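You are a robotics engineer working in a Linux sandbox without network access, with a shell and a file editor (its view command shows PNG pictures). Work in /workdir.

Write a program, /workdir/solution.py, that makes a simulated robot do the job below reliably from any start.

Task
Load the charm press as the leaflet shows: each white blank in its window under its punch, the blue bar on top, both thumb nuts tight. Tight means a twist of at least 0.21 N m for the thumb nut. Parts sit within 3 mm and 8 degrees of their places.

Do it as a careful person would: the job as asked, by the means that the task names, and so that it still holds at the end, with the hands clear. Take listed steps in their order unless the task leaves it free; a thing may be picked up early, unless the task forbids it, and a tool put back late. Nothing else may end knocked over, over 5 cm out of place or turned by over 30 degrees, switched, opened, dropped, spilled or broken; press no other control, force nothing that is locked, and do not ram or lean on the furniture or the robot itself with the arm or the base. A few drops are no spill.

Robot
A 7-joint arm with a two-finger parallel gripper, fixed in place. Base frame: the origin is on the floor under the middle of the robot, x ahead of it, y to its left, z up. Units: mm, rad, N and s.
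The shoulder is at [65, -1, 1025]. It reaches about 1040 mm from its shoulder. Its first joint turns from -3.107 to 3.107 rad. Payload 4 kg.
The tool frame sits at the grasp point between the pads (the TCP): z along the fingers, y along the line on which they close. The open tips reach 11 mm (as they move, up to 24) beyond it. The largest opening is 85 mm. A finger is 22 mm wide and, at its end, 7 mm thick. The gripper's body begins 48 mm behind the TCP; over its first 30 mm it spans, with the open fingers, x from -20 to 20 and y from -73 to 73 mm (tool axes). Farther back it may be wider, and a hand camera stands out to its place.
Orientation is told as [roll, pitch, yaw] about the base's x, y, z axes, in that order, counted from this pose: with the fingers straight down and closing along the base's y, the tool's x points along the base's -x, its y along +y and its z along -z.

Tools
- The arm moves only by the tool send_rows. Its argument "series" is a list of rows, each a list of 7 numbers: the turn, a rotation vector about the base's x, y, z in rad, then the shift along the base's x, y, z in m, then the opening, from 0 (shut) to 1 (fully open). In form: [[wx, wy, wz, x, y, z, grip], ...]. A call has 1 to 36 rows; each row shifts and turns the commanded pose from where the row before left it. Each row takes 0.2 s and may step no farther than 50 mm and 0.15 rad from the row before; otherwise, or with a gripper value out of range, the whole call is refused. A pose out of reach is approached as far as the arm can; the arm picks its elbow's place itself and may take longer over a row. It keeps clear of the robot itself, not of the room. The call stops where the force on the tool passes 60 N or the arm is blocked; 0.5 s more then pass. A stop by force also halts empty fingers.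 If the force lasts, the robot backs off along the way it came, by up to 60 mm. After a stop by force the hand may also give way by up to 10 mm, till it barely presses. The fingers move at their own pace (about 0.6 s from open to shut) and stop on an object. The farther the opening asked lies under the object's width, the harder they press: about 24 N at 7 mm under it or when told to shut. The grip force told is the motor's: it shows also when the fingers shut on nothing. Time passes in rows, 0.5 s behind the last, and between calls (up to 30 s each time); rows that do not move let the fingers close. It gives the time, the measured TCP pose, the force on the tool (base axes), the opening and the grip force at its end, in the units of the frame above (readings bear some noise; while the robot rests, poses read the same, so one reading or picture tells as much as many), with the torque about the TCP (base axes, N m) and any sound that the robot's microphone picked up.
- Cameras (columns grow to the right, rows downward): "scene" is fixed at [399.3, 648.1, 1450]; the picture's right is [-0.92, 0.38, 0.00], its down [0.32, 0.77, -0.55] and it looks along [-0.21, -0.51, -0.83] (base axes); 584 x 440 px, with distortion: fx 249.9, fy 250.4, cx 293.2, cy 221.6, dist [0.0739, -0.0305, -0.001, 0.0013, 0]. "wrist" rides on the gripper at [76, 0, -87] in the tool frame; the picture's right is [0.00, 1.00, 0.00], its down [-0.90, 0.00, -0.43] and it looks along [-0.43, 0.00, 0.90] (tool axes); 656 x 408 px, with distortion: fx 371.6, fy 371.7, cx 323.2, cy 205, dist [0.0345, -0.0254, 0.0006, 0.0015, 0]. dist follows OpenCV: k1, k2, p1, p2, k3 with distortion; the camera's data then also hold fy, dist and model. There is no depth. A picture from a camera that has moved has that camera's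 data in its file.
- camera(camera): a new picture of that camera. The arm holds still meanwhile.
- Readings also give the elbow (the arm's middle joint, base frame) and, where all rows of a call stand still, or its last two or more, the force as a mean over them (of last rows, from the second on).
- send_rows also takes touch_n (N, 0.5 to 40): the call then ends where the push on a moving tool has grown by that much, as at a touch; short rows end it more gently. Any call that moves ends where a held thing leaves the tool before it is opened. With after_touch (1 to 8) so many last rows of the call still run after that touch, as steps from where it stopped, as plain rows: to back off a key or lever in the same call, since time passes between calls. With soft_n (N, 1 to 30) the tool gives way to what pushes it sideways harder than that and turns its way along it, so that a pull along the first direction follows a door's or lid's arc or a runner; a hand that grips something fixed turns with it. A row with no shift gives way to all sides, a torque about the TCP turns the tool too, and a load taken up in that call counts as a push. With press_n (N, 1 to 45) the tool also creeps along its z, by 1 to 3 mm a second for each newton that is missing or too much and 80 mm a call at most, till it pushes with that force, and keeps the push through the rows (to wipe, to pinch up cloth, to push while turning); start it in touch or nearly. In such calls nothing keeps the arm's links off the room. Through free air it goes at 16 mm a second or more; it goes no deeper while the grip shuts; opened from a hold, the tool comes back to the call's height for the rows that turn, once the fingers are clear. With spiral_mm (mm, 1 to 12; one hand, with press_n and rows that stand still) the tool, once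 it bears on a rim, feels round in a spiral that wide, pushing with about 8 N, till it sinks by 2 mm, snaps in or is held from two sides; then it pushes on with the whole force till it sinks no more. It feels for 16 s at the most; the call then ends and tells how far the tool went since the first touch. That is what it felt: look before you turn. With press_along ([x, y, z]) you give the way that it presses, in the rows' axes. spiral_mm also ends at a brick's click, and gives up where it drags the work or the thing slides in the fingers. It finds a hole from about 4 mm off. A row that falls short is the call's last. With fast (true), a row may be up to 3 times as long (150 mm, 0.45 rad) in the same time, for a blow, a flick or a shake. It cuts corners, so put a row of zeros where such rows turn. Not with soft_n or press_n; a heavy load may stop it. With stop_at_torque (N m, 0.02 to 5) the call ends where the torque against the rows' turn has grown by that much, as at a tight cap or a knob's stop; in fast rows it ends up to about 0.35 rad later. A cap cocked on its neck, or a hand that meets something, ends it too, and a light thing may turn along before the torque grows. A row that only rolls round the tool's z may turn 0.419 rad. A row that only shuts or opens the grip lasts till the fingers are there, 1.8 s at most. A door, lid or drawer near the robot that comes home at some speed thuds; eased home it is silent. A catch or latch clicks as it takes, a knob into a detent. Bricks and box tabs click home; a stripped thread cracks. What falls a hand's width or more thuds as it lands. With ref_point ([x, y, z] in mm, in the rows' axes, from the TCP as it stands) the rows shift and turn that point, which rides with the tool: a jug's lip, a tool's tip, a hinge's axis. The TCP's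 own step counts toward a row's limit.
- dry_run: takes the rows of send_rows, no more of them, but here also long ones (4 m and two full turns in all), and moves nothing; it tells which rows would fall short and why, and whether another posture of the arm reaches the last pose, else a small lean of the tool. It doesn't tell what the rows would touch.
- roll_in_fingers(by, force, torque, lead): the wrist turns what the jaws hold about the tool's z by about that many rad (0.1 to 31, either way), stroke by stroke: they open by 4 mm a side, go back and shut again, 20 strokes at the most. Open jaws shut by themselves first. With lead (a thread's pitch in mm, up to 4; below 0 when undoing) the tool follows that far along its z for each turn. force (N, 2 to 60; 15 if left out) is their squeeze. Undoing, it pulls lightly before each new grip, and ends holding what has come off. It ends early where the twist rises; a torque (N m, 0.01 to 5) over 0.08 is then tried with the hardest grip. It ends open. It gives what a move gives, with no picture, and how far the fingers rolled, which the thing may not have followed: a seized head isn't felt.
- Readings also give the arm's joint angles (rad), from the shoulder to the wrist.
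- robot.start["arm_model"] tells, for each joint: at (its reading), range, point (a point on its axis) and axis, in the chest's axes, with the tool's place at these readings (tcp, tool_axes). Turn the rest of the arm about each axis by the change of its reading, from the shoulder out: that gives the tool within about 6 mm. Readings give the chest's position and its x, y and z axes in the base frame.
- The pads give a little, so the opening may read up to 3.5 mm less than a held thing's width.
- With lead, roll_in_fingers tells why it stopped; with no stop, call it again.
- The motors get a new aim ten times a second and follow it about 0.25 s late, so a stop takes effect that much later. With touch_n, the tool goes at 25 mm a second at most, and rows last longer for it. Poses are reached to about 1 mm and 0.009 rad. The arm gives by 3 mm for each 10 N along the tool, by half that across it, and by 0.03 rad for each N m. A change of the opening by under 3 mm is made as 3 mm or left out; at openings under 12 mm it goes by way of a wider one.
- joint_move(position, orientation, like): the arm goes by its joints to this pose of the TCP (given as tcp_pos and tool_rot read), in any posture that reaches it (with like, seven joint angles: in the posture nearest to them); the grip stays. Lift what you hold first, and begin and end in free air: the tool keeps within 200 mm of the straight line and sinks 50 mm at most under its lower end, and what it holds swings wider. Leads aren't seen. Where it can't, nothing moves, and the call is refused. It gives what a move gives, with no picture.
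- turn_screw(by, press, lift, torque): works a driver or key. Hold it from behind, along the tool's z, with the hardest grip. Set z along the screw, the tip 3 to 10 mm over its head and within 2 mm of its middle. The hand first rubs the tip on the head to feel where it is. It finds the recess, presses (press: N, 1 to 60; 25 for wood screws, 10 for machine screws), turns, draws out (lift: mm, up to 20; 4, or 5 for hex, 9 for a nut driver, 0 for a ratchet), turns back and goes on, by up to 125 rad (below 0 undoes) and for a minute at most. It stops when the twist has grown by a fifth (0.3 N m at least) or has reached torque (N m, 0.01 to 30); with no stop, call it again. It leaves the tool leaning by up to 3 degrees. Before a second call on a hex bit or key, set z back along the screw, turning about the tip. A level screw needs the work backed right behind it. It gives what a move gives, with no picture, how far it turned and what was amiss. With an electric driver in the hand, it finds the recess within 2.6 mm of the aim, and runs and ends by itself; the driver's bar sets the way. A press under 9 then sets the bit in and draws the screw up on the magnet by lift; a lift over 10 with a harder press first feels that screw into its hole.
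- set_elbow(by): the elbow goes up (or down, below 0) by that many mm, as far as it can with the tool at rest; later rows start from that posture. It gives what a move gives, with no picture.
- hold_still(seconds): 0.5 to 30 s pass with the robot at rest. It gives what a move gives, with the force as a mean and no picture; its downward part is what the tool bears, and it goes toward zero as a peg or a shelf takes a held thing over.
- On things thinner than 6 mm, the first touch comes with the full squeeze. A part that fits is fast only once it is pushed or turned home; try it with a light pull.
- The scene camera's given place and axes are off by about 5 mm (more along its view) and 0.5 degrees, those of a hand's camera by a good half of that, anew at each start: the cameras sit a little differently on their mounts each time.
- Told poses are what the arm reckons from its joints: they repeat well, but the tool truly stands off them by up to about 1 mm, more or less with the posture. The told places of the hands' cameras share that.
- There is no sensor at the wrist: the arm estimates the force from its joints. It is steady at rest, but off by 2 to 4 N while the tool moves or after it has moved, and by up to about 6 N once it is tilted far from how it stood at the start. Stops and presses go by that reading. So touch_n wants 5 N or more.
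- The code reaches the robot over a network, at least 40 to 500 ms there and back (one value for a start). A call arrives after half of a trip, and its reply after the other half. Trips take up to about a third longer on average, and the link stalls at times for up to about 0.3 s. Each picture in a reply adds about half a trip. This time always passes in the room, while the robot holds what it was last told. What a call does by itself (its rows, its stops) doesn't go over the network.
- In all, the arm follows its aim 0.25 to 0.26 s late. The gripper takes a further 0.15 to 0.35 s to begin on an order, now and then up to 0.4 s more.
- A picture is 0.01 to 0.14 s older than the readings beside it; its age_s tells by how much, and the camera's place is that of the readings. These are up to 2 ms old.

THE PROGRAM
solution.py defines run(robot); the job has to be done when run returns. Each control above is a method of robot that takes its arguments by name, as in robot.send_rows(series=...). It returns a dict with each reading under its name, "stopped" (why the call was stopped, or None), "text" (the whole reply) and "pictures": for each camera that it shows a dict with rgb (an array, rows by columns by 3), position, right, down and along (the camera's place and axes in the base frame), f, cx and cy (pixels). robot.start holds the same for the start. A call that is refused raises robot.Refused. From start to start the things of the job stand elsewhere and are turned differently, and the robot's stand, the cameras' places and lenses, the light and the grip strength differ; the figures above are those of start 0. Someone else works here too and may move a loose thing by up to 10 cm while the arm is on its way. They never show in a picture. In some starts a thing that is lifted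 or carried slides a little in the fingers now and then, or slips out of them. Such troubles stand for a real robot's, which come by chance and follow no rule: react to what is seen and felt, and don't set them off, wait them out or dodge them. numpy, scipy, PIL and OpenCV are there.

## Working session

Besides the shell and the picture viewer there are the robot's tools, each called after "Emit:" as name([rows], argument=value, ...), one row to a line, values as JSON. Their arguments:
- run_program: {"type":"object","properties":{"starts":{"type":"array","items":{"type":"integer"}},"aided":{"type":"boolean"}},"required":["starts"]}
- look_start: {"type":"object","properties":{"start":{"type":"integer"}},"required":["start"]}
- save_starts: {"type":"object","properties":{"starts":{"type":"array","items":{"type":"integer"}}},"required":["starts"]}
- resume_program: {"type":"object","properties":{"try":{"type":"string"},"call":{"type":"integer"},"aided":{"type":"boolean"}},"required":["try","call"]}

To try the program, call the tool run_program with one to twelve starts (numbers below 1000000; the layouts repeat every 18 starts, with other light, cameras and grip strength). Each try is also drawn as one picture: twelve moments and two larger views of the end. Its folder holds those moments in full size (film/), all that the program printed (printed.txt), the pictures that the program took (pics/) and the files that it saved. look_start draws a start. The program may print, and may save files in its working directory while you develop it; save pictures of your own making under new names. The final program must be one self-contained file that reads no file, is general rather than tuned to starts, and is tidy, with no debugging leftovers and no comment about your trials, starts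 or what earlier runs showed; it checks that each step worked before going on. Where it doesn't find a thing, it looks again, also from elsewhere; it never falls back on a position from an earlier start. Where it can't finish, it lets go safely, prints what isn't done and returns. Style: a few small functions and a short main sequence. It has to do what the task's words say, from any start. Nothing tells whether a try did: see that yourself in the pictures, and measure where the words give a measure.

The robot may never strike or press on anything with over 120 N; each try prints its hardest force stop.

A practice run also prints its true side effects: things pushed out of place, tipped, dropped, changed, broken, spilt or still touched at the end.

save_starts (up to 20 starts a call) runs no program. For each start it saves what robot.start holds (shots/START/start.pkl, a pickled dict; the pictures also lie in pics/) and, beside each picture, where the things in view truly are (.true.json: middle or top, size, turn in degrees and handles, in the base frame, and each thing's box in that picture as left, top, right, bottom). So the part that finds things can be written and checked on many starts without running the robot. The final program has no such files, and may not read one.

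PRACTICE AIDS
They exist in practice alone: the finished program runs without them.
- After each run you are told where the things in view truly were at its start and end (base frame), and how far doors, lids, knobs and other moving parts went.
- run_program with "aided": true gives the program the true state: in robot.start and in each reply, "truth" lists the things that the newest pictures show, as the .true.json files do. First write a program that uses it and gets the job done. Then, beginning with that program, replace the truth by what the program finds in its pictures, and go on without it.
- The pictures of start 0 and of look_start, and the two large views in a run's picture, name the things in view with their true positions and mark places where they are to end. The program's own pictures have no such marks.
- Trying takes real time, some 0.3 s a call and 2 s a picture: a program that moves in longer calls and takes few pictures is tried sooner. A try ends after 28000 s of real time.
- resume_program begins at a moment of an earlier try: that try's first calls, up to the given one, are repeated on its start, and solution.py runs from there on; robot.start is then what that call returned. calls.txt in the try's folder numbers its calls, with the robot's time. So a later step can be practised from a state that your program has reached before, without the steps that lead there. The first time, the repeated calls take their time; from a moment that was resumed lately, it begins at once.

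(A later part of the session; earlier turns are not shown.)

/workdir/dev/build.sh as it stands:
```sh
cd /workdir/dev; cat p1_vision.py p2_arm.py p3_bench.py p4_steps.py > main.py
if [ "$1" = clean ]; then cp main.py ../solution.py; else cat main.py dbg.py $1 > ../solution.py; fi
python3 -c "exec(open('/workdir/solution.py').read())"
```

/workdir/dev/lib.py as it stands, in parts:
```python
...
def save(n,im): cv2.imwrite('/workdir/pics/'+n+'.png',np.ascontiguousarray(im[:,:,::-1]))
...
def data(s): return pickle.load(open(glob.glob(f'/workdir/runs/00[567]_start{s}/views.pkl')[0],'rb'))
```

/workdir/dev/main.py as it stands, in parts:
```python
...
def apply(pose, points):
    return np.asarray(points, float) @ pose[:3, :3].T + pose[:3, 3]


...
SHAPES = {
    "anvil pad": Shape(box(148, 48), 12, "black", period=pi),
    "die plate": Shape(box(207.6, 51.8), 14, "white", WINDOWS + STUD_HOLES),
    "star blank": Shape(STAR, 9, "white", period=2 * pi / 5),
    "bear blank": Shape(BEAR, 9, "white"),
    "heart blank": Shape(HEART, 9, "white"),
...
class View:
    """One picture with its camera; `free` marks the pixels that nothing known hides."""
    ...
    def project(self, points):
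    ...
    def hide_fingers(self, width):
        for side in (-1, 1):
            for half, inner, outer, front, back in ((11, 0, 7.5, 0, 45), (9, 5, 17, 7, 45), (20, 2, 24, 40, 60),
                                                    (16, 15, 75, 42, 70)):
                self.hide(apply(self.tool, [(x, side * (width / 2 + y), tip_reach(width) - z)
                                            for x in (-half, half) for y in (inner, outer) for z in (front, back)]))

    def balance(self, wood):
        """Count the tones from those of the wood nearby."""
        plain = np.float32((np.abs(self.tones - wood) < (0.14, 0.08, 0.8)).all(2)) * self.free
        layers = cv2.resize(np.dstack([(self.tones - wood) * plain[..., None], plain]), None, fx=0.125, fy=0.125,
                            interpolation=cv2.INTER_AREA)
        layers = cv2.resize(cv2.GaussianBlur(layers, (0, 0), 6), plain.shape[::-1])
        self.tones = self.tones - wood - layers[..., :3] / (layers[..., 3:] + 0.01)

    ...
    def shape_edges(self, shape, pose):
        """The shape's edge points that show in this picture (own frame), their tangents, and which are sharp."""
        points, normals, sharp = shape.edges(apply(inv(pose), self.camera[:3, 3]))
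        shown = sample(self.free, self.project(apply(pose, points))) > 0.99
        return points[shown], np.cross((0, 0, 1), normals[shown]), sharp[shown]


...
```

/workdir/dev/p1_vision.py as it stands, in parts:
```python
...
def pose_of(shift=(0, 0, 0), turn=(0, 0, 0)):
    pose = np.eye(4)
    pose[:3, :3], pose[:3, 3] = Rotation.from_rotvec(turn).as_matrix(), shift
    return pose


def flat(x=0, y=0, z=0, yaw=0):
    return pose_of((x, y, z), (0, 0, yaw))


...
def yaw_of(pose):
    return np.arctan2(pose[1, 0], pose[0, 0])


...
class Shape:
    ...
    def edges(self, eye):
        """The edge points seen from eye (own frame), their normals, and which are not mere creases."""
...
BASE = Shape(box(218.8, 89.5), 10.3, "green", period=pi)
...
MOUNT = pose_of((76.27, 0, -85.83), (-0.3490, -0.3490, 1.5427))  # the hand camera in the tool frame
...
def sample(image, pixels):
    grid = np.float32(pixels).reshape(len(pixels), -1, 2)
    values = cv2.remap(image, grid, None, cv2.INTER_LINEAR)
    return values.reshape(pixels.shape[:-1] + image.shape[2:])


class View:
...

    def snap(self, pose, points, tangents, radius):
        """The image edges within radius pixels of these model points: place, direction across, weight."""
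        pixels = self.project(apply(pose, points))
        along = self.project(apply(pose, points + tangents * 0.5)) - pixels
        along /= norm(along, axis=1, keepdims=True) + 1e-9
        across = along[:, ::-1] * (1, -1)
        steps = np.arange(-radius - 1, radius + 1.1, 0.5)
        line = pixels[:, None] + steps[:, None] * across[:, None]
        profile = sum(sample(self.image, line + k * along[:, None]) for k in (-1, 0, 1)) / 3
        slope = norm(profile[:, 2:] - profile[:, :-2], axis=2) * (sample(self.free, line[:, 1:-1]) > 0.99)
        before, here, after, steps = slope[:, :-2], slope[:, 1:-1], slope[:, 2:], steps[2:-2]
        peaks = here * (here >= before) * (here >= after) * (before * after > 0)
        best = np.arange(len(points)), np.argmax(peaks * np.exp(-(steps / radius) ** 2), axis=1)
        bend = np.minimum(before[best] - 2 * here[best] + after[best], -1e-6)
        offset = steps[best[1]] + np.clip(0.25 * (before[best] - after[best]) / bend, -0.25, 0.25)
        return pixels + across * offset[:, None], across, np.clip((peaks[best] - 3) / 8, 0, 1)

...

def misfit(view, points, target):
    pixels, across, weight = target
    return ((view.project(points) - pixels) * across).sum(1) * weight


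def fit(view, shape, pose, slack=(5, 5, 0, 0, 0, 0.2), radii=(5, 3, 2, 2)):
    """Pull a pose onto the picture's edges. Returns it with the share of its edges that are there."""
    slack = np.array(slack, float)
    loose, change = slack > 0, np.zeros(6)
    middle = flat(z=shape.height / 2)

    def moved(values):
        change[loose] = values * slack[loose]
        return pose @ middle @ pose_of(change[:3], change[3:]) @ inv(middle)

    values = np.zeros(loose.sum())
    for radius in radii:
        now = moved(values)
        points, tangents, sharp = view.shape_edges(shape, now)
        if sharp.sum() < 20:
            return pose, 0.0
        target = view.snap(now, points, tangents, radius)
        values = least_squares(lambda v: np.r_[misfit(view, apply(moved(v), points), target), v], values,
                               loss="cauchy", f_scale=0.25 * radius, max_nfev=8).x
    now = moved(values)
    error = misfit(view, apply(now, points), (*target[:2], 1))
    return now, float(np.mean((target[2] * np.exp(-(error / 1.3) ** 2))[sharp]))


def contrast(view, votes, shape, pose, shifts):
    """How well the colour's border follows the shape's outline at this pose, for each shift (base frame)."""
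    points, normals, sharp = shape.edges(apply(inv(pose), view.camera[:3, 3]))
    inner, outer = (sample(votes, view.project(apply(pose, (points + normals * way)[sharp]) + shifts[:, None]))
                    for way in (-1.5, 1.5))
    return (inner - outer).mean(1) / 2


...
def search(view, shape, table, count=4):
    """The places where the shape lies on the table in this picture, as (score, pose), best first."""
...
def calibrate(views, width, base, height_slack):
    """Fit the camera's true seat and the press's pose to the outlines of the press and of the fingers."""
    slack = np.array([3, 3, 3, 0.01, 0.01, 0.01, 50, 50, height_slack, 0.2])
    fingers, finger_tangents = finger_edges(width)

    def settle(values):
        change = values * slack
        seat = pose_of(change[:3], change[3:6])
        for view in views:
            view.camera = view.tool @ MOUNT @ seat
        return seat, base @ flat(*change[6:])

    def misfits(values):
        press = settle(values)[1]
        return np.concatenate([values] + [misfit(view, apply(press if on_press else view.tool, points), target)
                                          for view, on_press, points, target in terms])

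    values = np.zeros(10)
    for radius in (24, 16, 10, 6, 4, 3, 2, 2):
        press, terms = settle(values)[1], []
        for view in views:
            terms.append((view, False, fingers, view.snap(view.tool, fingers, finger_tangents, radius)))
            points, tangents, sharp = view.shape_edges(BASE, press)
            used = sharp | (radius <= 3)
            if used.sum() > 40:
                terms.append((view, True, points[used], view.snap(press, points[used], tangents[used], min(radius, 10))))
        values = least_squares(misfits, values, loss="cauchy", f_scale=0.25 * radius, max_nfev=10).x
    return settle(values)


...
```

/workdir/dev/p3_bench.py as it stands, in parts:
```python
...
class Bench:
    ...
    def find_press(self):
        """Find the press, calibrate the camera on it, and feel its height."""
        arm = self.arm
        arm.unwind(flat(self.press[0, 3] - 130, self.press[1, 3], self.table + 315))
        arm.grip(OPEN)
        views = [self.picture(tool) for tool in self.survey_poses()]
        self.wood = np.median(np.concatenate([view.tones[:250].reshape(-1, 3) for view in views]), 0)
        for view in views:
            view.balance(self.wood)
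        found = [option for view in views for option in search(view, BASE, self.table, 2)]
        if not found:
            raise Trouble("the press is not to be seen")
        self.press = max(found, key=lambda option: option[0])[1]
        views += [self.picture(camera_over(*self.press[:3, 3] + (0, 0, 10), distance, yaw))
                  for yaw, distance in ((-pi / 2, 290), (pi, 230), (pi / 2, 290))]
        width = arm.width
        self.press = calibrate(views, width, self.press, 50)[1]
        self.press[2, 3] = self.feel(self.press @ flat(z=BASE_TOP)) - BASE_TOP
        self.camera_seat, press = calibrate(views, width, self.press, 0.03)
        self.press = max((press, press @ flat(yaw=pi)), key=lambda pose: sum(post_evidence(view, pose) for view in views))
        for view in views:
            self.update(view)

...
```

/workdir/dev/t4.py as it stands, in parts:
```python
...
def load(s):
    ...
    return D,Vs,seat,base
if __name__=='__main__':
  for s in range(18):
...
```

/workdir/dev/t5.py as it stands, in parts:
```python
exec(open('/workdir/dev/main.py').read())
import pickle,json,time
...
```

```bash
cd /workdir; grep -v camera runs/009_start2/log.txt | grep -E "#|STOP|roll|press_n|g=0 " | grep -vE "^[0-9]+ > n=([2-9]|[1-9][0-9]) " | cut -c1-330
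```

```text
21 > touch_n=6 n=14 d=[0.0, 0.0, -20.0] g=0 t 52.9 [562.4 200.7 770.4] F [0.9 0.  1.3] M0.12 w 0.0 STOP row 14: TOUCH
   # find_press [562.6 200.2 736.9   0.    0.  -89.9] [-0.4  2.7  1.2  0.  -0.4 -0.1] [('heart blank', np.float32(0.76), [435.0, 413.0]), ('die plate', np.float32(0.68), [649.0, 240.0]), ('bear punch', np.float32(0.68), [449.0, 204.0]), ('bear blank', np.float32(0.68), [502.0, 50.0]), ('clamp bar', np.float32(0.67), [674.0, 14.0
   # approach anvil pad 0.78 [585.2 441.5 736.9   0.    0.  174.4] hold [-10.    0.   24.6   0.    0.    0. ] w 48.0 64.0 turn 0.00
27 > n=1 d=[0.0, 0.0, 0.0] g=0 t 76.6 [595.1 440.8 761. ] F [-0.4  0.1 -0.9] M-0.04 w 48.1  
   # fit held_pose ['anvil pad'] [ 1.2 -0.3 -2.2 -0.   0.1  0. ] 0.97
   # fit held_pose ['anvil pad'] [ 0.1 -0.1 -0.  -0.2  0.4 -0. ] 0.68
   # fit held_pose ['anvil pad'] [ 0.  -0.  -0.1 -0.1  0.1 -0. ] 0.62
38 > touch_n=10 n=7 d=[0.0, 0.0, -13.0] g=0 t 93.9 [563.1 213.6 777.5] F [-1.6 -1.1  9.5] M0.16 w 48.1  
   # fit place ['anvil pad'] [-1.3  0.6  0.   0.   0.   0.2] 0.66
   # approach die plate 0.76 [649.7 239.7 736.9   0.    0.  -83.4] hold [ 28.    0.   23.9   0.    0.  180. ] w 51.8 67.8 turn 0.00
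48 > n=1 d=[0.0, 0.0, 0.0] g=0 t 117.0 [652.2 212.8 760.4] F [0.2 0.1 1.9] M-0.01 w 52.0  
   # fit held_pose ['die plate'] [-0.3 -0.1 -0.7 -0.2 -0.2  0. ] 0.79
   # fit held_pose ['die plate'] [-0.1  0.  -0.1 -0.1  0.  -0. ] 0.79
   # fit held_pose ['die plate'] [ 0.   0.   0.   0.1  0.  -0. ] 0.81
59 > touch_n=10 n=33 d=[0.0, 0.0, -64.5] g=0 t 136.6 [562.6 171.3 785.9] F [ 1.5 -0.9 -1.2] M0.13 w 52.0 STOP row 33: TOUCH
   # fit place ['die plate'] [ 1.2  0.8  0.   0.   0.  -0.3] 0.57
   # approach star blank 0.74 [466.1 281.1 736.9   0.    0.   95.4] hold [  1.8   0.6  27.3   0.    0.  108. ] w 35.7 51.7 turn 3.77
68 > n=1 d=[0.0, 0.0, 0.0] g=0 t 154.6 [464.3 283.2 763.6] F [ 0.  -0.4  0.7] M-0.14 w 36.4  
   # fit held_pose ['star blank'] [ 0.   0.9 -2.2  0.6  1.9  1.6] 0.81
   # fit held_pose ['star blank'] [-0.  -0.2  0.1  0.2  0.  -0.4] 0.88
   # fit anchor ['die plate'] [ 0.2 -0.7  0.   0.   0.   0.6] 0.50
   # fit held_pose ['star blank'] [ 0.1 -0.1  0.2  0.   0.   0. ] 0.90
   # fit anchor ['die plate'] [ 0.3 -1.   0.   0.   0.   0.6] 0.40
79 > touch_n=10 n=4 d=[0.0, 0.0, -6.5] g=0 t 168.9 [561.2 148.6 800.8] F [-0.2 -0.9  2.9] M0.11 w 36.0  
   # fit place ['star blank'] [-1.2  1.8  0.   0.   0.  -0. ] 0.66
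   # approach bear blank 0.62 [502.5  47.4 736.9   0.    0.  148.7] hold [  0.    3.   26.1   0.    0.  -90. ] w 44.8 60.8 turn 0.00
88 > n=1 d=[0.0, 0.0, 0.0] g=0 t 189.2 [500.6  45.  762.5] F [ 0.4 -0.3 -0.5] M0.05 w 44.8  
   # fit held_pose ['bear blank'] [-0.2  0.2 -0.1  0.3 -0.1  0. ] 0.79
   # fit held_pose ['bear blank'] [-0.1  0.2  0.1  0.2  0.7 -0.4] 0.91
   # fit anchor ['die plate'] [ 0.  -1.2  0.   0.   0.   0.9] 0.69
   # fit held_pose ['bear blank'] [-0.  -0.  -0.1 -0.6 -0.3  0.1] 0.89
   # fit anchor ['die plate'] [-0.1 -1.   0.   0.   0.   1. ] 0.62
99 > touch_n=10 n=4 d=[0.0, 0.0, -6.5] g=0 t 207.0 [566.  199.6 797.7] F [0.9 0.3 4.2] M0.04 w 44.8  
   # fit place ['bear blank'] [ 0.3 -0.5  0.   0.   0.   0.1] 0.46
   # approach heart blank 0.76 [434.  412.1 736.9   0.    0.   -2.6] hold [  3.    3.   27.3   0.    0.  -45. ] w 35.7 51.7 turn 0.00
109 > n=1 d=[0.0, 0.0, 0.0] g=0 t 226.3 [437.6 415.  763.7] F [ 0.   0.5 -0.1] M-0.04 w 35.3  
   # fit held_pose ['heart blank'] [ 0.2  0.4  0.5  2.   2.8 -0.6] 0.85
   # fit held_pose ['heart blank'] [ 0.4 -0.3 -0.5 -2.3 -2.1  0.7] 0.87
   # fit anchor ['die plate'] [ 0.6 -0.8  0.   0.   0.   1. ] 0.51
   # fit held_pose ['heart blank'] [ 0.5 -0.2 -0.8  0.3 -0.9  0.4] 0.95
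   # fit anchor ['die plate'] [ 0.3 -0.7  0.   0.   0.   0.7] 0.57
120 > touch_n=10 n=4 d=[0.0, 0.0, -6.5] g=0 t 243.0 [564.5 247.3 800.2] F [-0.3 -0.8  3.3] M-0.03 w 35.3  
   # fit place ['heart blank'] [ 0.5  0.1  0.   0.   0.  -0.1] 0.55
   # approach bear punch 0.70 [ 448.7  204.2  736.9   -0.    -0.  -123. ] hold [  0.    3.   30.1   0.    0.  -90. ] w 44.8 60.8 turn 0.00
130 > n=1 d=[0.0, 0.0, 0.0] g=0 t 260.8 [451.  202.7 766.1] F [-0.6  1.   0.4] M-0.01 w 45.2  
   # fit held_pose ['bear punch'] [ 0.1 -0.1 -1.   2.   0.1  0.1] 0.93
   # fit held_pose ['bear punch'] [-0.   0.1  0.1 -0.4 -0.  -0.3] 0.86
   # fit anchor ['die plate'] [-0.3 -1.1  0.   0.   0.   1. ] 0.70
   # fit held_pose ['bear punch'] [0.  0.4 0.4 0.1 0.1 0.1] 0.90
   # fit anchor ['die plate'] [-0.  -1.1  0.   0.   0.   1. ] 0.65
141 > touch_n=10 n=6 d=[0.0, 0.0, -11.0] g=0 t 275.8 [567.6 199.6 802.2] F [ 0.  -0.2  1.8] M-0.08 w 45.2 STOP row 6: TOUCH
   # fit place ['bear punch'] [-0.5 -1.   0.   0.   0.   0.4] 0.61
   # approach star punch 0.78 [521.4 -81.9 736.9   0.    0.   99.6] hold [-1.7  0.5 31.4  0.   0.  72. ] w 35.4 51.4 turn 5.03
150 > n=1 d=[0.0, 0.0, 0.0] g=0 t 290.6 [520.4 -83.  767.6] F [0.3 0.9 0.9] M0.01 w 35.6  
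   # fit held_pose ['star punch'] [ 1.4  0.9 -2.  -0.8 -0.1  0.5] 0.88
   # fit held_pose ['star punch'] [-0.2 -0.2  0.2  0.1  0.  -0. ] 0.93
   # fit anchor ['die plate'] [-0.1  0.1  0.   0.   0.  -0.3] 0.55
   # fit held_pose ['star punch'] [ 0.  -0.   0.   0.1 -0.1  0. ] 0.84
   # fit anchor ['die plate'] [-1.7  0.1  0.   0.   0.  -0.3] 0.52
161 > touch_n=10 n=6 d=[0.0, 0.0, -11.0] g=0 t 307.9 [565.  151.2 806.5] F [0.  0.1 2.3] M-0.08 w 35.6 STOP row 6: TOUCH
   # fit place ['star punch'] [0.3 2.2 0.  0.  0.  0. ] 0.77
   # approach heart punch 0.54 [ 469.5  122.6  736.9   -0.    -0.  -166.6] hold [ 0.   0.  31.6  0.   0.   0. ] w 33.6 49.6 turn 0.00
170 > n=1 d=[0.0, 0.0, 0.0] g=0 t 323.6 [468.8 122.6 767.6] F [0.3 0.6 1.7] M-0.12 w 33.7  
   # fit held_pose ['heart punch'] [ 0.3  0.6 -0.6  0.4 -0.3  0.1] 0.80
   # fit held_pose ['heart punch'] [-0.5 -0.1  0.8 -0.4  0.3 -1.2] 0.84
   # fit anchor ['die plate'] [ 0.5 -0.2  0.   0.   0.  -0.2] 0.59
   # fit held_pose ['heart punch'] [ 0.2 -0.  -0.1 -0.2 -0.2 -0. ] 0.78
   # fit anchor ['die plate'] [ 0.5 -0.1  0.   0.   0.  -0.3] 0.63
181 > touch_n=10 n=6 d=[0.0, 0.0, -11.0] g=0 t 340.0 [562.7 249.  805.2] F [-0.2 -0.2  1.7] M-0.09 w 33.7 STOP row 6: TOUCH
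   # fit place ['heart punch'] [ 1.1  0.3  0.   0.   0.  -1. ] 0.56
   # approach clamp bar 0.81 [674.2  13.3 736.9   0.    0.  112.8] hold [-28.    0.   26.7   0.    0.    0. ] w 32.0 48.0 turn 0.00
190 > n=1 d=[0.0, 0.0, 0.0] g=0 t 359.1 [684.1 -12.4 762.9] F [0.3 0.7 1.2] M-0.20 w 32.0  
   # fit held_pose ['clamp bar'] [ 0.5  0.4 -1.9 -0.   0.2 -0.2] 0.86
   # fit held_pose ['clamp bar'] [-0.   0.1  0.3 -0.1  1.5 -0.2] 0.77
   # fit held_pose ['clamp bar'] [-0.1 -0.3  2.8 -0.   0.6 -0.2] 0.68
201 > touch_n=10 n=17 d=[0.0, 0.0, -33.5] g=0 t 380.1 [562.9 228.5 824.1] F [ 2.5 -1.3  0.1] M-0.10 w 32.0 STOP row 15: TOUCH
   # fit place ['clamp bar'] [ 0.5  0.6  0.   0.   0.  -0.2] 0.66
   # approach thumb nut 0.65 [409.5 -61.9 736.9   0.    0.   -5.4] hold [ -0.   -0.   26.9   0.    0.  180. ] w 29.5 45.5 turn 1.75
210 > n=1 d=[0.0, 0.0, 0.0] g=0 t 396.7 [408.9 -61.8 763.5] F [ 0.8 -0.4  1.4] M0.15 w 30.1  
   # fit held_pose ['thumb nut'] [-3.5 -0.  -3.9  0.   3.   0.8] 0.67
   # fit held_pose ['thumb nut'] [-1.2 -0.1 -1.5  0.6  0.1 -0.5] 0.75
   # fit held_pose ['thumb nut'] [0.  0.1 0.  0.6 0.1 0.1] 0.78
221 > touch_n=10 n=11 d=[0.0, 0.0, -21.5] g=0 t 411.6 [565.3 112.4 847.8] F [0.2 0.7 1. ] M-0.03 w 30.1 STOP row 7: TOUCH
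223 > press_n=6 n=5 d=[0.0, 0.0, 0.0] g=0 t 414.1 [565.5 112.5 847.8] F [-0.9  0.6  4.8] M-0.04 w 30.1  
225 roll_in_fingers by=31 force=15 torque=0.3 lead=1.25 t 437.6 [565.3 112.7 845.5] F [ 1.2  0.6 -0.9] M-0.10 w 0.0 STOP fingers rolled: 3.491 | strokes: 2 | stopped: the grip shut on nothing
   # fit place ['thumb nut'] [-0.5 -0.8  0.   0.   0.   0.1] 0.27
   # approach thumb nut 0.67 [ 634.3 -128.3  736.9    0.     0.    -8.5] hold [ -0.   -0.   26.9   0.    0.  180. ] w 29.5 45.5 turn 2.09
234 > n=1 d=[0.0, 0.0, 0.0] g=0 t 451.6 [ 634.4 -127.7  763.4] F [0.7 1.3 1. ] M0.00 w 29.5  
   # fit held_pose ['thumb nut'] [-5.6  0.4 -5.2  0.3  5.   1. ] 0.75
   # fit held_pose ['thumb nut'] [ 0.5 -0.   0.1 -0.6 -2.3  0.7] 0.78
   # fit held_pose ['thumb nut'] [ 0.   0.1  0.  -0.1 -0.1  0.5] 0.78
245 > touch_n=10 n=11 d=[0.0, 0.0, -21.5] g=0 t 468.0 [566.6 291.5 847.9] F [0.9 0.1 0.2] M0.01 w 29.5 STOP row 8: TOUCH
247 > press_n=6 n=5 d=[0.0, 0.0, 0.0] g=0 t 470.6 [566.6 291.6 847.9] F [-0.9 -1.   6. ] M-0.01 w 29.5  
249 roll_in_fingers by=31 force=15 torque=0.3 lead=1.25 t 494.4 [569.3 281.3 851.7] F [-0.3  0.6  0.3] M0.08 w 0.0 STOP fingers rolled: 3.316 | strokes: 2 | stopped: the grip shut on nothing
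   # fit place ['thumb nut'] [-0.5 -0.7  0.   0.   0.  -0. ] 0.32
```

```bash
cd /workdir/dev; cat > show.py <<'E'
import sys,pickle,glob
exec(open('/workdir/dev/main.py').read())
from lib import save
def P6(p): return np.r_[p[:3,3],np.degrees(Rotation.from_matrix(p[:3,:3]).as_rotvec())].round(1)
np.set_printoptions(precision=2,suppress=True,linewidth=170)
def dump(run): return pickle.load(open(f'/workdir/runs/{run}/dump.pkl','rb'))
def view_of(D,n,seat=None):
    v=D['views'][n]; V=View(v['pic']); V.camera=V.camera@(D['seat'] if seat is None else seat); V.hide_fingers(v['width']); V.balance(D['wood']); V.rgb=v['pic']['rgb']; V.width=v['width']; return V
def draw(V,items,k=2,crop=None,label=''):
    im=cv2.resize(V.rgb,None,fx=k,fy=k,interpolation=cv2.INTER_CUBIC)
    for sh,p,col in items:
        pts,_,_=V.shape_edges(sh,p)
        for u in V.project(apply(p,pts)): cv2.circle(im,tuple(np.int32(((u+.5)*k-.5)*16)),8,col,-1,cv2.LINE_AA,4)
    if crop: im=im[int(crop[1]*k):int(crop[3]*k),int(crop[0]*k):int(crop[2]*k)].copy()
    cv2.putText(im,label,(4,16),0,.55,(0,255,255),2); return im
def grid(ims,c,name='a'):
    ims=list(ims)
    while len(ims)%c: ims.append(ims[0]*0)
    save(name,np.vstack([np.hstack(ims[i:i+c]) for i in range(0,len(ims),c)]))
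if __name__=='__main__':
    D=dump(sys.argv[1]); k=float(sys.argv[2]); c=int(sys.argv[3]); crop=eval(sys.argv[4]); ims=[]
    for n in map(int,sys.argv[5:]):
        V=view_of(D,n); ims.append(draw(V,[(SHAPES[f[2][0]],f[4],(0,255,0) if 'held' in f[1] else (0,255,255)) for f in D['fits'] if f[0]==n and f[2]],k,crop,str(n)))
    grid(ims,c)
E
python3 -c "
exec(open('show.py').read().split('if __name')[0])
D=dump('009_start2'); print(list(D['views']))"
python3 show.py 009_start2 0.75 3 None 28 34 39 49 57 60 69 77 80 89 97 100
```

```text
[0, 4, 6, 8, 10, 12, 15, 18, 24, 28, 30, 34, 36, 39, 42, 45, 49, 51, 55, 57, 60, 63, 65, 69, 71, 75, 77, 80, 83, 85, 89, 91, 95, 97, 100, 103, 106, 110, 112, 116, 118, 121, 124, 127, 131, 133, 137, 139, 142, 145, 147, 151, 153, 157, 159, 162, 165, 167, 171, 173, 177, 179, 182, 185, 187, 191, 193, 197, 199, 202, 205, 207, 211, 213, 217, 219, 222, 224, 226, 229, 231, 235, 237, 241, 243, 246, 248, 250, 253]
```

View /workdir/pics/a.png

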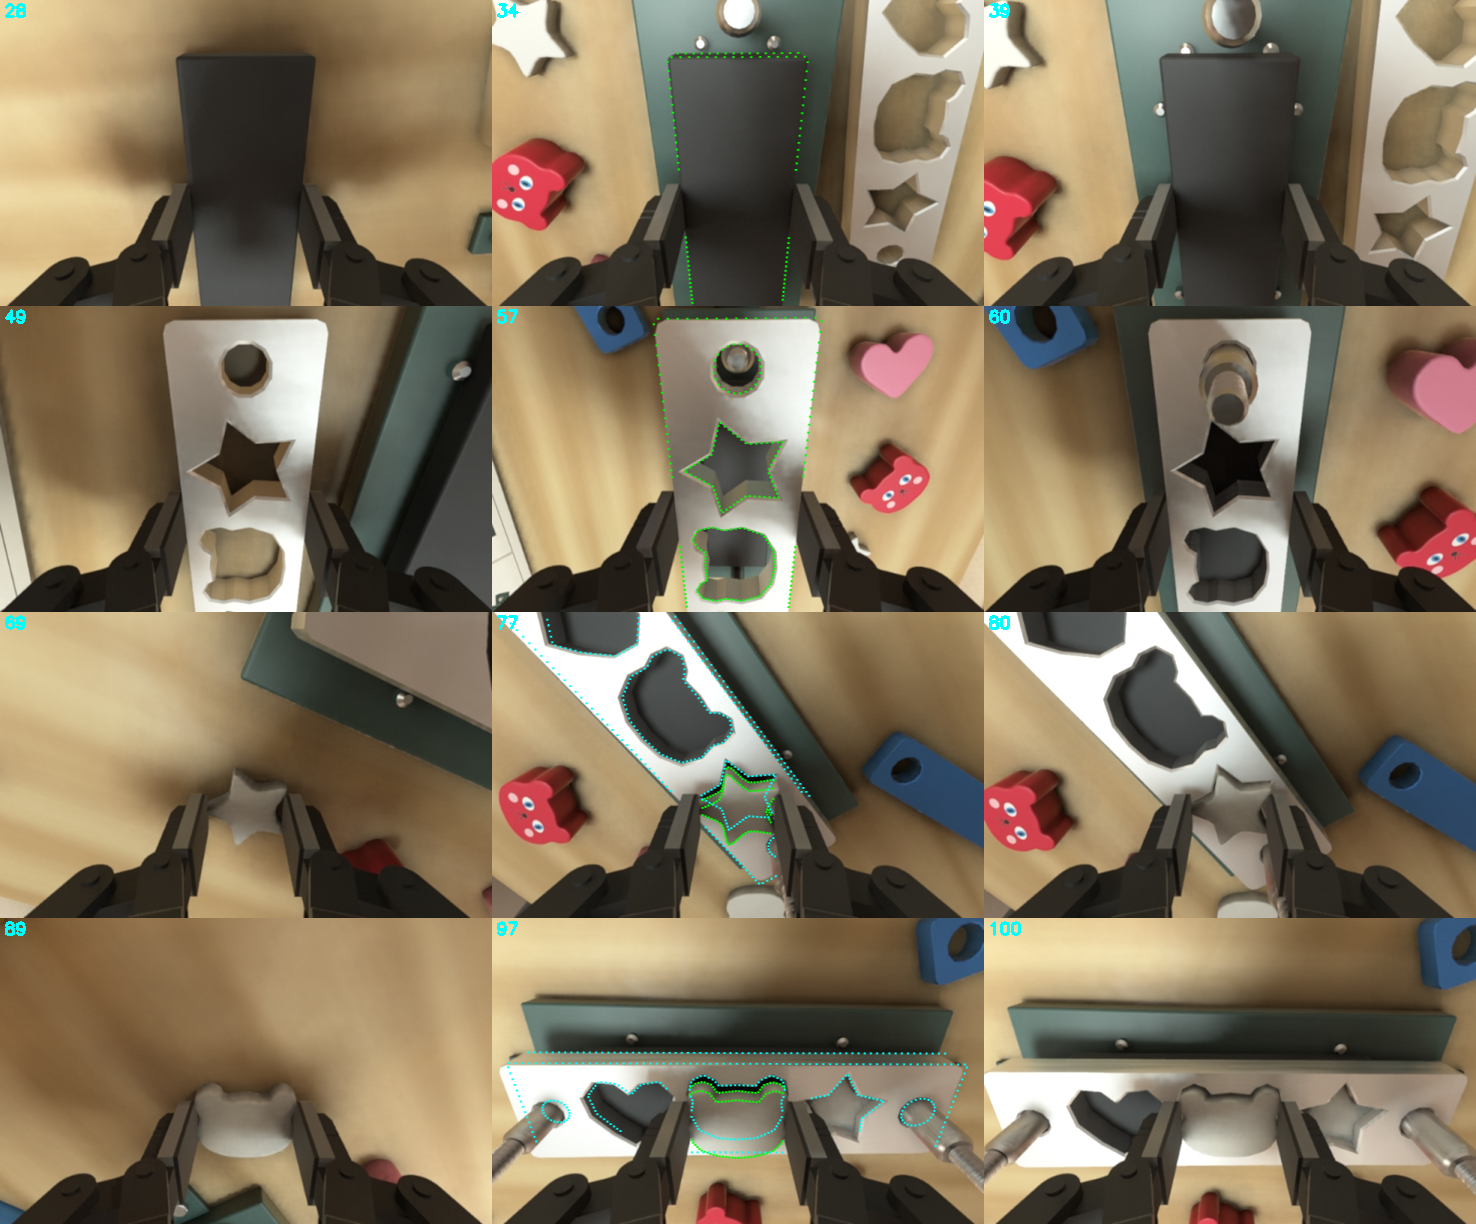

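```bash
cd /workdir/dev; python3 show.py 009_start2 1.5 4 "(200,130,450,370)" 131 139 142 145 151 159 171 179 211 213 219 222 224 226 237 243; cp ../pics/a.png ../pics/b.png;  python3 show.py 009_start2 0.75 3 None 165 185 191 199 202 205
```

```text
(no output)
```

View /workdir/pics/b.png

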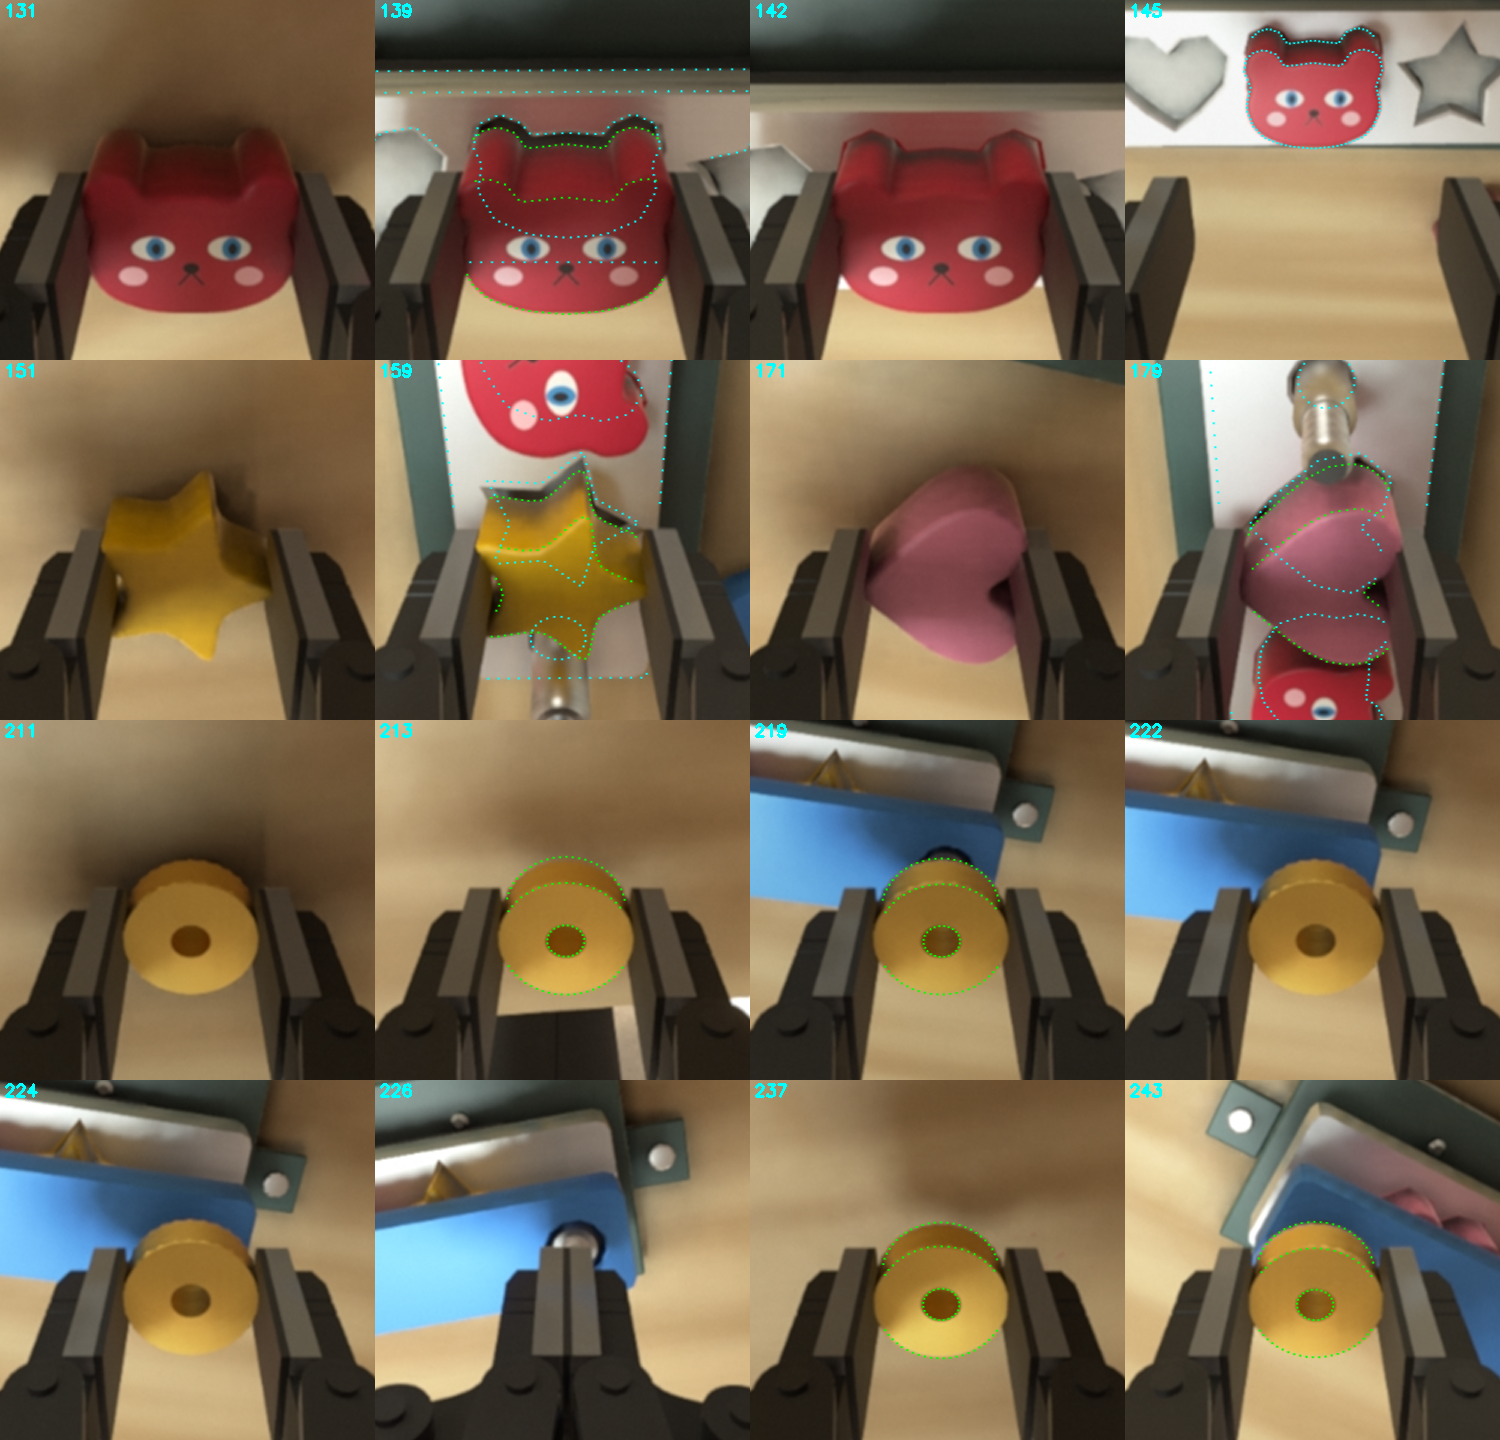

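View /workdir/pics/a.png

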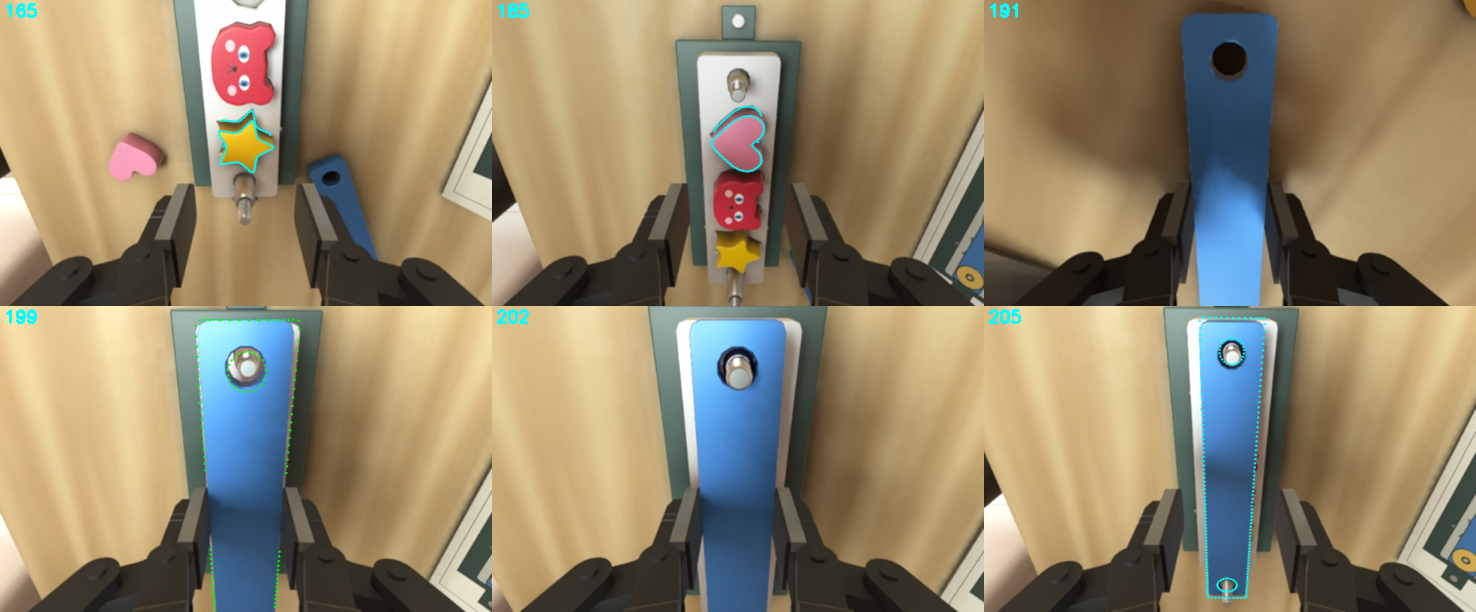

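```bash
cd /workdir/dev; python3 - <<'E'
p='p1_vision.py'; s=open(p).read()
def rep(a,b):
    global s
    assert s.count(a)==1,(a,s.count(a)); s=s.replace(a,b)
i=s.index('def misfit('); j=s.index('def contrast(')
s=s[:i]+'''def misfit(view, points, target):
    pixels, across, weight = target
    return ((view.project(points) - pixels) * across).sum(1) * weight


def tamed(errors, radius):
    """Errors in pixels, with the far ones counting less."""
    return np.sign(errors) * radius / 4 * np.sqrt(np.log1p((4 * errors / radius) ** 2))


def fit(view, shape, pose, slack=(5, 5, 0, 0, 0, 0.2), radii=(5, 3, 2, 2)):
    """Pull a pose onto the picture's edges. Returns it with the share of its edges that are there."""
    middle, values = flat(z=shape.height / 2), np.zeros(6)

    def moved(change):
        return pose @ middle @ pose_of(*np.split(change * slack, 2)) @ inv(middle)

    for radius in radii:
        points, tangents, sharp = view.shape_edges(shape, moved(values))
        if sharp.sum() < 20:
            return pose, 0.0
        target = view.snap(moved(values), points, tangents, radius)
        values = least_squares(lambda v: np.r_[tamed(misfit(view, apply(moved(v), points), target), radius), v],
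                               values, max_nfev=8).x
    error = misfit(view, apply(moved(values), points), (*target[:2], 1))
    return moved(values), float(np.mean((target[2] * np.exp(-(error / 1.3) ** 2))[sharp]))


'''+s[j:]
rep('''    def snap(self, pose, points, tangents, radius):''','''    def snap(self, pose, points, tangents, radius, masked=True):''')
rep('''        slope = norm(profile[:, 2:] - profile[:, :-2], axis=2) * (sample(self.free, line[:, 1:-1]) > 0.99)
''','''        slope = norm(profile[:, 2:] - profile[:, :-2], axis=2)
        if masked:
            slope *= sample(self.free, line[:, 1:-1]) > 0.99
''')
rep("view.snap(view.tool, fingers, finger_tangents, radius)","view.snap(view.tool, fingers, finger_tangents, radius, masked=False)")
rep('''        return np.concatenate([values] + [misfit(view, apply(press if on_press else view.tool, points), target)
                                          for view, on_press, points, target in terms])
''','''        errors = [misfit(view, apply(press if on_press else view.tool, points), target)
                  for view, on_press, points, target in terms]
        return np.r_[values, tamed(np.concatenate(errors), radius)]
''')
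rep('''least_squares(misfits, values, loss="cauchy", f_scale=0.25 * radius, max_nfev=10).x''','''least_squares(misfits, values, max_nfev=10).x''')
open(p,'w').write(s)
E
sed -i 's/calibrate(views, width, self.press, 0.03)/calibrate(views, width, self.press, 0)/' p3_bench.py; sh build.sh
cat > t7.py <<'E'
exec(open('/workdir/dev/show.py').read().split('if __name')[0])
from lib import data
from multiprocessing import Pool
def offsets(V,sh,p):
    """signed outward offset (mm) of the image edge per group"""
    eye=apply(inv(p),V.camera[:3,3]); pts,nrm,sharp=sh.edges(eye); tan=np.cross((0,0,1),nrm)
    px,ac,w=V.snap(p,pts,tan,4); e=misfit(V,apply(p,pts),(px,ac,1)); g=misfit(V,apply(p,pts+nrm*.5),(px,ac,1))-e
    off=-e/g*.5; ok=(w>.5)&(sample(V.free,V.project(apply(p,pts)))>.99); n=len(sh.rim); top=np.arange(len(pts))<n
    outer=np.r_[sh.outer,np.ones(len(pts)-n,bool)]
    G={'top':top&outer&sharp,'crease':top&outer&~sharp,'foot':~top,'thin':~outer&(pts[:,0]<-75),'thick':~outer&(pts[:,0]>75),'win':~outer&(abs(pts[:,0])<75),'end':outer&sharp&(abs(nrm[:,0])>.9)&sh.long}
    return {k:np.median(off[m&ok]) for k,m in G.items() if (m&ok).sum()>5}
def work(s):
    cv2.setNumThreads(1)
    D=data(s); Vs=[View(r['pictures']['wrist']) for r in D]; w=np.mean([r['read']['width'] for r in D])
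    wood=np.median(np.concatenate([V.tones[:250].reshape(-1,3) for V in Vs[:4]]),0)
    for V in Vs: V.hide_fingers(w); V.balance(wood)
    seat,base=calibrate(Vs[:7],w,search(Vs[1],BASE,735)[0][1],50); z=base[2,3]; base[2,3]=735
    seat2,base2=calibrate(Vs[:7],w,base,0); out=[]
    for r,V in zip(D[7:],Vs[7:]):
        V.camera=V.tool@MOUNT@seat2; sh=SHAPES[r['tag']]
        t=min((t for t in r['truth'] if t['name']==r['tag']),key=lambda t:norm(t['centre'][:2]-V.tool[:2,3]),default=None)
        if t is None: continue
        p0=flat(*t['centre'][:2],735,np.radians(t['yaw']))@flat(y=-1.9*('star' in t['name']))
        p,sup=fit(V,sh,p0)
        out.append((r['tag'],offsets(V,sh,p),np.r_[V.tool[:2,:2].T@(p[:2,3]-p0[:2,3]),sup],s))
    return s,z,P6(seat),P6(seat2),out
if __name__=='__main__':
    with Pool(2) as P: R=P.map(work,range(18))
    for r in R[:6]: print(*r[:4])
    O=sum((r[4] for r in R),[])
    for n in SHAPES:
        o=[x for x in O if x[0]==n]; E=np.array([x[2] for x in o])
        print(n,E.mean(0),E.std(0),{k:'%.2f±%.2f'%(np.median([x[1][k] for x in o if k in x[1]]),np.std([x[1][k] for x in o if k in x[1]])) for k in sorted({k for x in o for k in x[1]})})
    D=dump('009_start2'); Vs=[view_of(D,n,np.eye(4)) for n in (4,6,8,10,12,15,18)]; b=D['press'].copy()
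    seat,b=calibrate(Vs,85.1,b,50); print(P6(seat),P6(b)); b[2,3]=734.4
    seat,b=calibrate(Vs,85.1,b,0); print(P6(seat),P6(b)); pickle.dump((seat,b),open('seat2.pkl','wb'))
E
export OMP_NUM_THREADS=1; python3 t7.py
```

```text
0 735.3011109560675 [ 1.   0.5 -0.1  0.  -0.  -0. ] [ 1.2  0.6 -0.2  0.1 -0.1  0. ]
1 735.668449796255 [ 1.9 -1.3 -4.1 -0.5 -0.2 -0. ] [ 1.4 -1.1 -3.1 -0.4 -0.1 -0. ]
2 734.1522443707198 [-0.5 -0.3  4.5 -0.3 -0.3 -0.1] [-0.5 -0.3  4.1 -0.3 -0.3 -0.1]
3 733.6030035393063 [-0.4 -4.7  0.1 -0.4 -0.3  0.1] [-1.  -4.9 -0.7 -0.4 -0.2  0. ]
4 735.143855820205 [ 0.5 -1.8 -1.4 -0.4 -0.2  0.3] [ 0.5 -1.8 -1.4 -0.4 -0.2  0.3]
5 734.1662978801111 [ 0.3 -2.4  3.2 -0.2 -0.2  0.3] [ 0.2 -2.4  3.2 -0.2 -0.2  0.2]
anvil pad [0.91 0.13 0.76] [0.79 1.01 0.08] {'crease': '0.01±0.86', 'end': '-0.75±0.67', 'foot': '0.04±1.00', 'top': '-0.28±0.10'}
die plate [1.24 0.07 0.76] [0.97 0.69 0.06] {'crease': '-1.31±0.76', 'end': '0.03±0.64', 'foot': '-1.12±0.65', 'thick': '-0.18±0.36', 'thin': '-0.32±0.29', 'top': '-0.23±0.13', 'win': '-0.23±0.18'}
star blank [ 0.7  -0.16  0.76] [0.92 0.75 0.07] {'crease': '-0.10±0.14', 'foot': '-0.98±0.47', 'top': '-0.16±0.09'}
bear blank [ 0.75 -0.08  0.79] [0.81 0.71 0.06] {'crease': '-0.08±0.08', 'foot': '-1.70±0.38', 'top': '-0.13±0.08'}
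heart blank [ 0.57 -0.09  0.73] [0.91 0.53 0.08] {'crease': '-0.10±0.08', 'foot': '-1.71±0.31', 'top': '-0.10±0.07'}
star punch [0.5  0.21 0.84] [0.61 0.97 0.05] {'crease': '-0.15±0.13', 'foot': '-0.11±0.18', 'top': '-0.26±0.10'}
bear punch [0.73 0.16 0.83] [0.81 0.73 0.05] {'crease': '-0.29±0.24', 'foot': '-0.09±0.10', 'top': '-0.16±0.10'}
heart punch [0.83 0.05 0.79] [0.77 0.92 0.12] {'crease': '-0.17±0.16', 'foot': '0.01±0.17', 'top': '-0.22±0.32'}
clamp bar [ 0.05 -0.04  0.76] [1.13 0.77 0.07] {'crease': '-0.27±0.58', 'end': '-1.25±0.56', 'foot': '-0.99±0.48', 'thick': '-0.19±0.26', 'thin': '-0.20±0.19', 'top': '-0.25±0.09'}
thumb nut [ 0.63 -0.27  0.78] [0.7  0.9  0.03] {'crease': '-0.20±0.08', 'foot': '-1.05±0.09', 'top': '-0.29±0.07', 'win': '0.06±0.09'}
[-0.6 -0.5  4.2 -0.4 -0.3 -0.1] [562.8 199.8 734.2   0.    0.  -89.9]
[-0.5 -0.5  4.3 -0.4 -0.3 -0.1] [562.8 199.8 734.4   0.    0.  -89.9]
```

```bash
cd /workdir/dev; cat > t8.py <<'E'
exec(open('/workdir/dev/show.py').read().split('if __name')[0])
D=dump('009_start2'); seat,b=pickle.load(open('seat2.pkl','rb')); D['seat']=seat
if np.sin(yaw_of(b))>0: b=b@flat(yaw=pi)
ims=[]
for n,z in ((12,12),(15,12),(18,12),(15,18)):
    V=view_of(D,n); X,Y=np.meshgrid(np.arange(-115,115,1/6),np.arange(45,-45,-1/6))
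    im=np.uint8(np.clip(sample(np.float32(V.rgb),V.project(apply(b,np.dstack([X,Y,X*0+z]))))*1.3,0,255)).copy()
    cv2.rectangle(im,(int((115-74)*6),int((45-24)*6)),(int((115+74)*6),int((45+24)*6)),(255,255,0),1)
    ims.append(im[60:-60])
grid(ims,1)
for n,name in ((28,'anvil pad'),(49,'die plate'),(69,'star blank'),(89,'bear blank'),(110,'heart blank'),(131,'bear punch'),(151,'star punch'),(171,'heart punch'),(191,'clamp bar'),(211,'thumb nut'),(235,'thumb nut')):
    V=view_of(D,n); f=[f for f in D['fits'] if f[0]>n and f[1]=='held_pose'][0]
    p=flat(*f[3][:2,3],735-.6,yaw_of(f[3])); p1,s1=fit(V,SHAPES[name],p,(3,3,0,0,0,.1),(8,6,4,3,2,2)); p2,s2=fit(V,SHAPES[name],p1,(3,3,3,.05,.05,.1),(3,2,2,2))
    print(name,P6(p1),'%.2f'%s1,'free',P6(inv(V.tool)@p2@inv(p1)@V.tool@flat(z=20))-[0,0,20,0,0,0],'%.2f'%s2)
E
python3 t8.py
```

```text
anvil pad [585.2 441.  734.4   0.    0.  174.4] 0.39 free [-0.1  0.1 -0.4 -0.5 -0.6 -0.1] 0.40
die plate [650.1 238.2 734.4   0.    0.  -83.8] 0.47 free [-1.1  0.1  1.7 -0.2 -0.2 -0.5] 0.82
star blank [468.  282.3 734.4   0.    0.   96.8] 0.59 free [-1.4 -0.1  2.2 -0.9 -0.7  0.2] 0.73
bear blank [501.7  45.6 734.4   0.    0.  149.1] 0.61 free [-1.5 -0.1  2.  -0.2 -1.2  0. ] 0.75
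heart blank [433.5 413.3 734.4   0.    0.   -3. ] 0.64 free [-1.2  0.2  1.9  0.1 -1.5 -0.9] 0.70
bear punch [ 450.8  202.6  734.4   -0.    -0.  -121.9] 0.49 free [-2.1 -0.1  2.   0.4 -0.1  1.4] 0.62
star punch [522.7 -81.1 734.4   0.    0.   99.4] 0.52 free [-1.5  0.2  2.8 -0.9  0.4 -1.3] 0.83
heart punch [ 471.5  122.3  734.4   -0.    -0.  -166.2] 0.62 free [-1.2 -0.3  1.6 -0.4 -0.4  0.7] 0.79
clamp bar [673.9  12.2 734.4   0.    0.  112.8] 0.49 free [-0.6 -0.3  2.5  0.3 -0.1  0.1] 0.84
thumb nut [411.1 -62.1 734.4   0.    0.   -3.1] 0.63 free [-2.   0.   2.5 -0.5 -1.1  0.7] 0.69
thumb nut [ 635.5 -128.1  734.4    0.     0.    -5.3] 0.63 free [-2.   0.   2.5  0.1 -1.   0.5] 0.70
```

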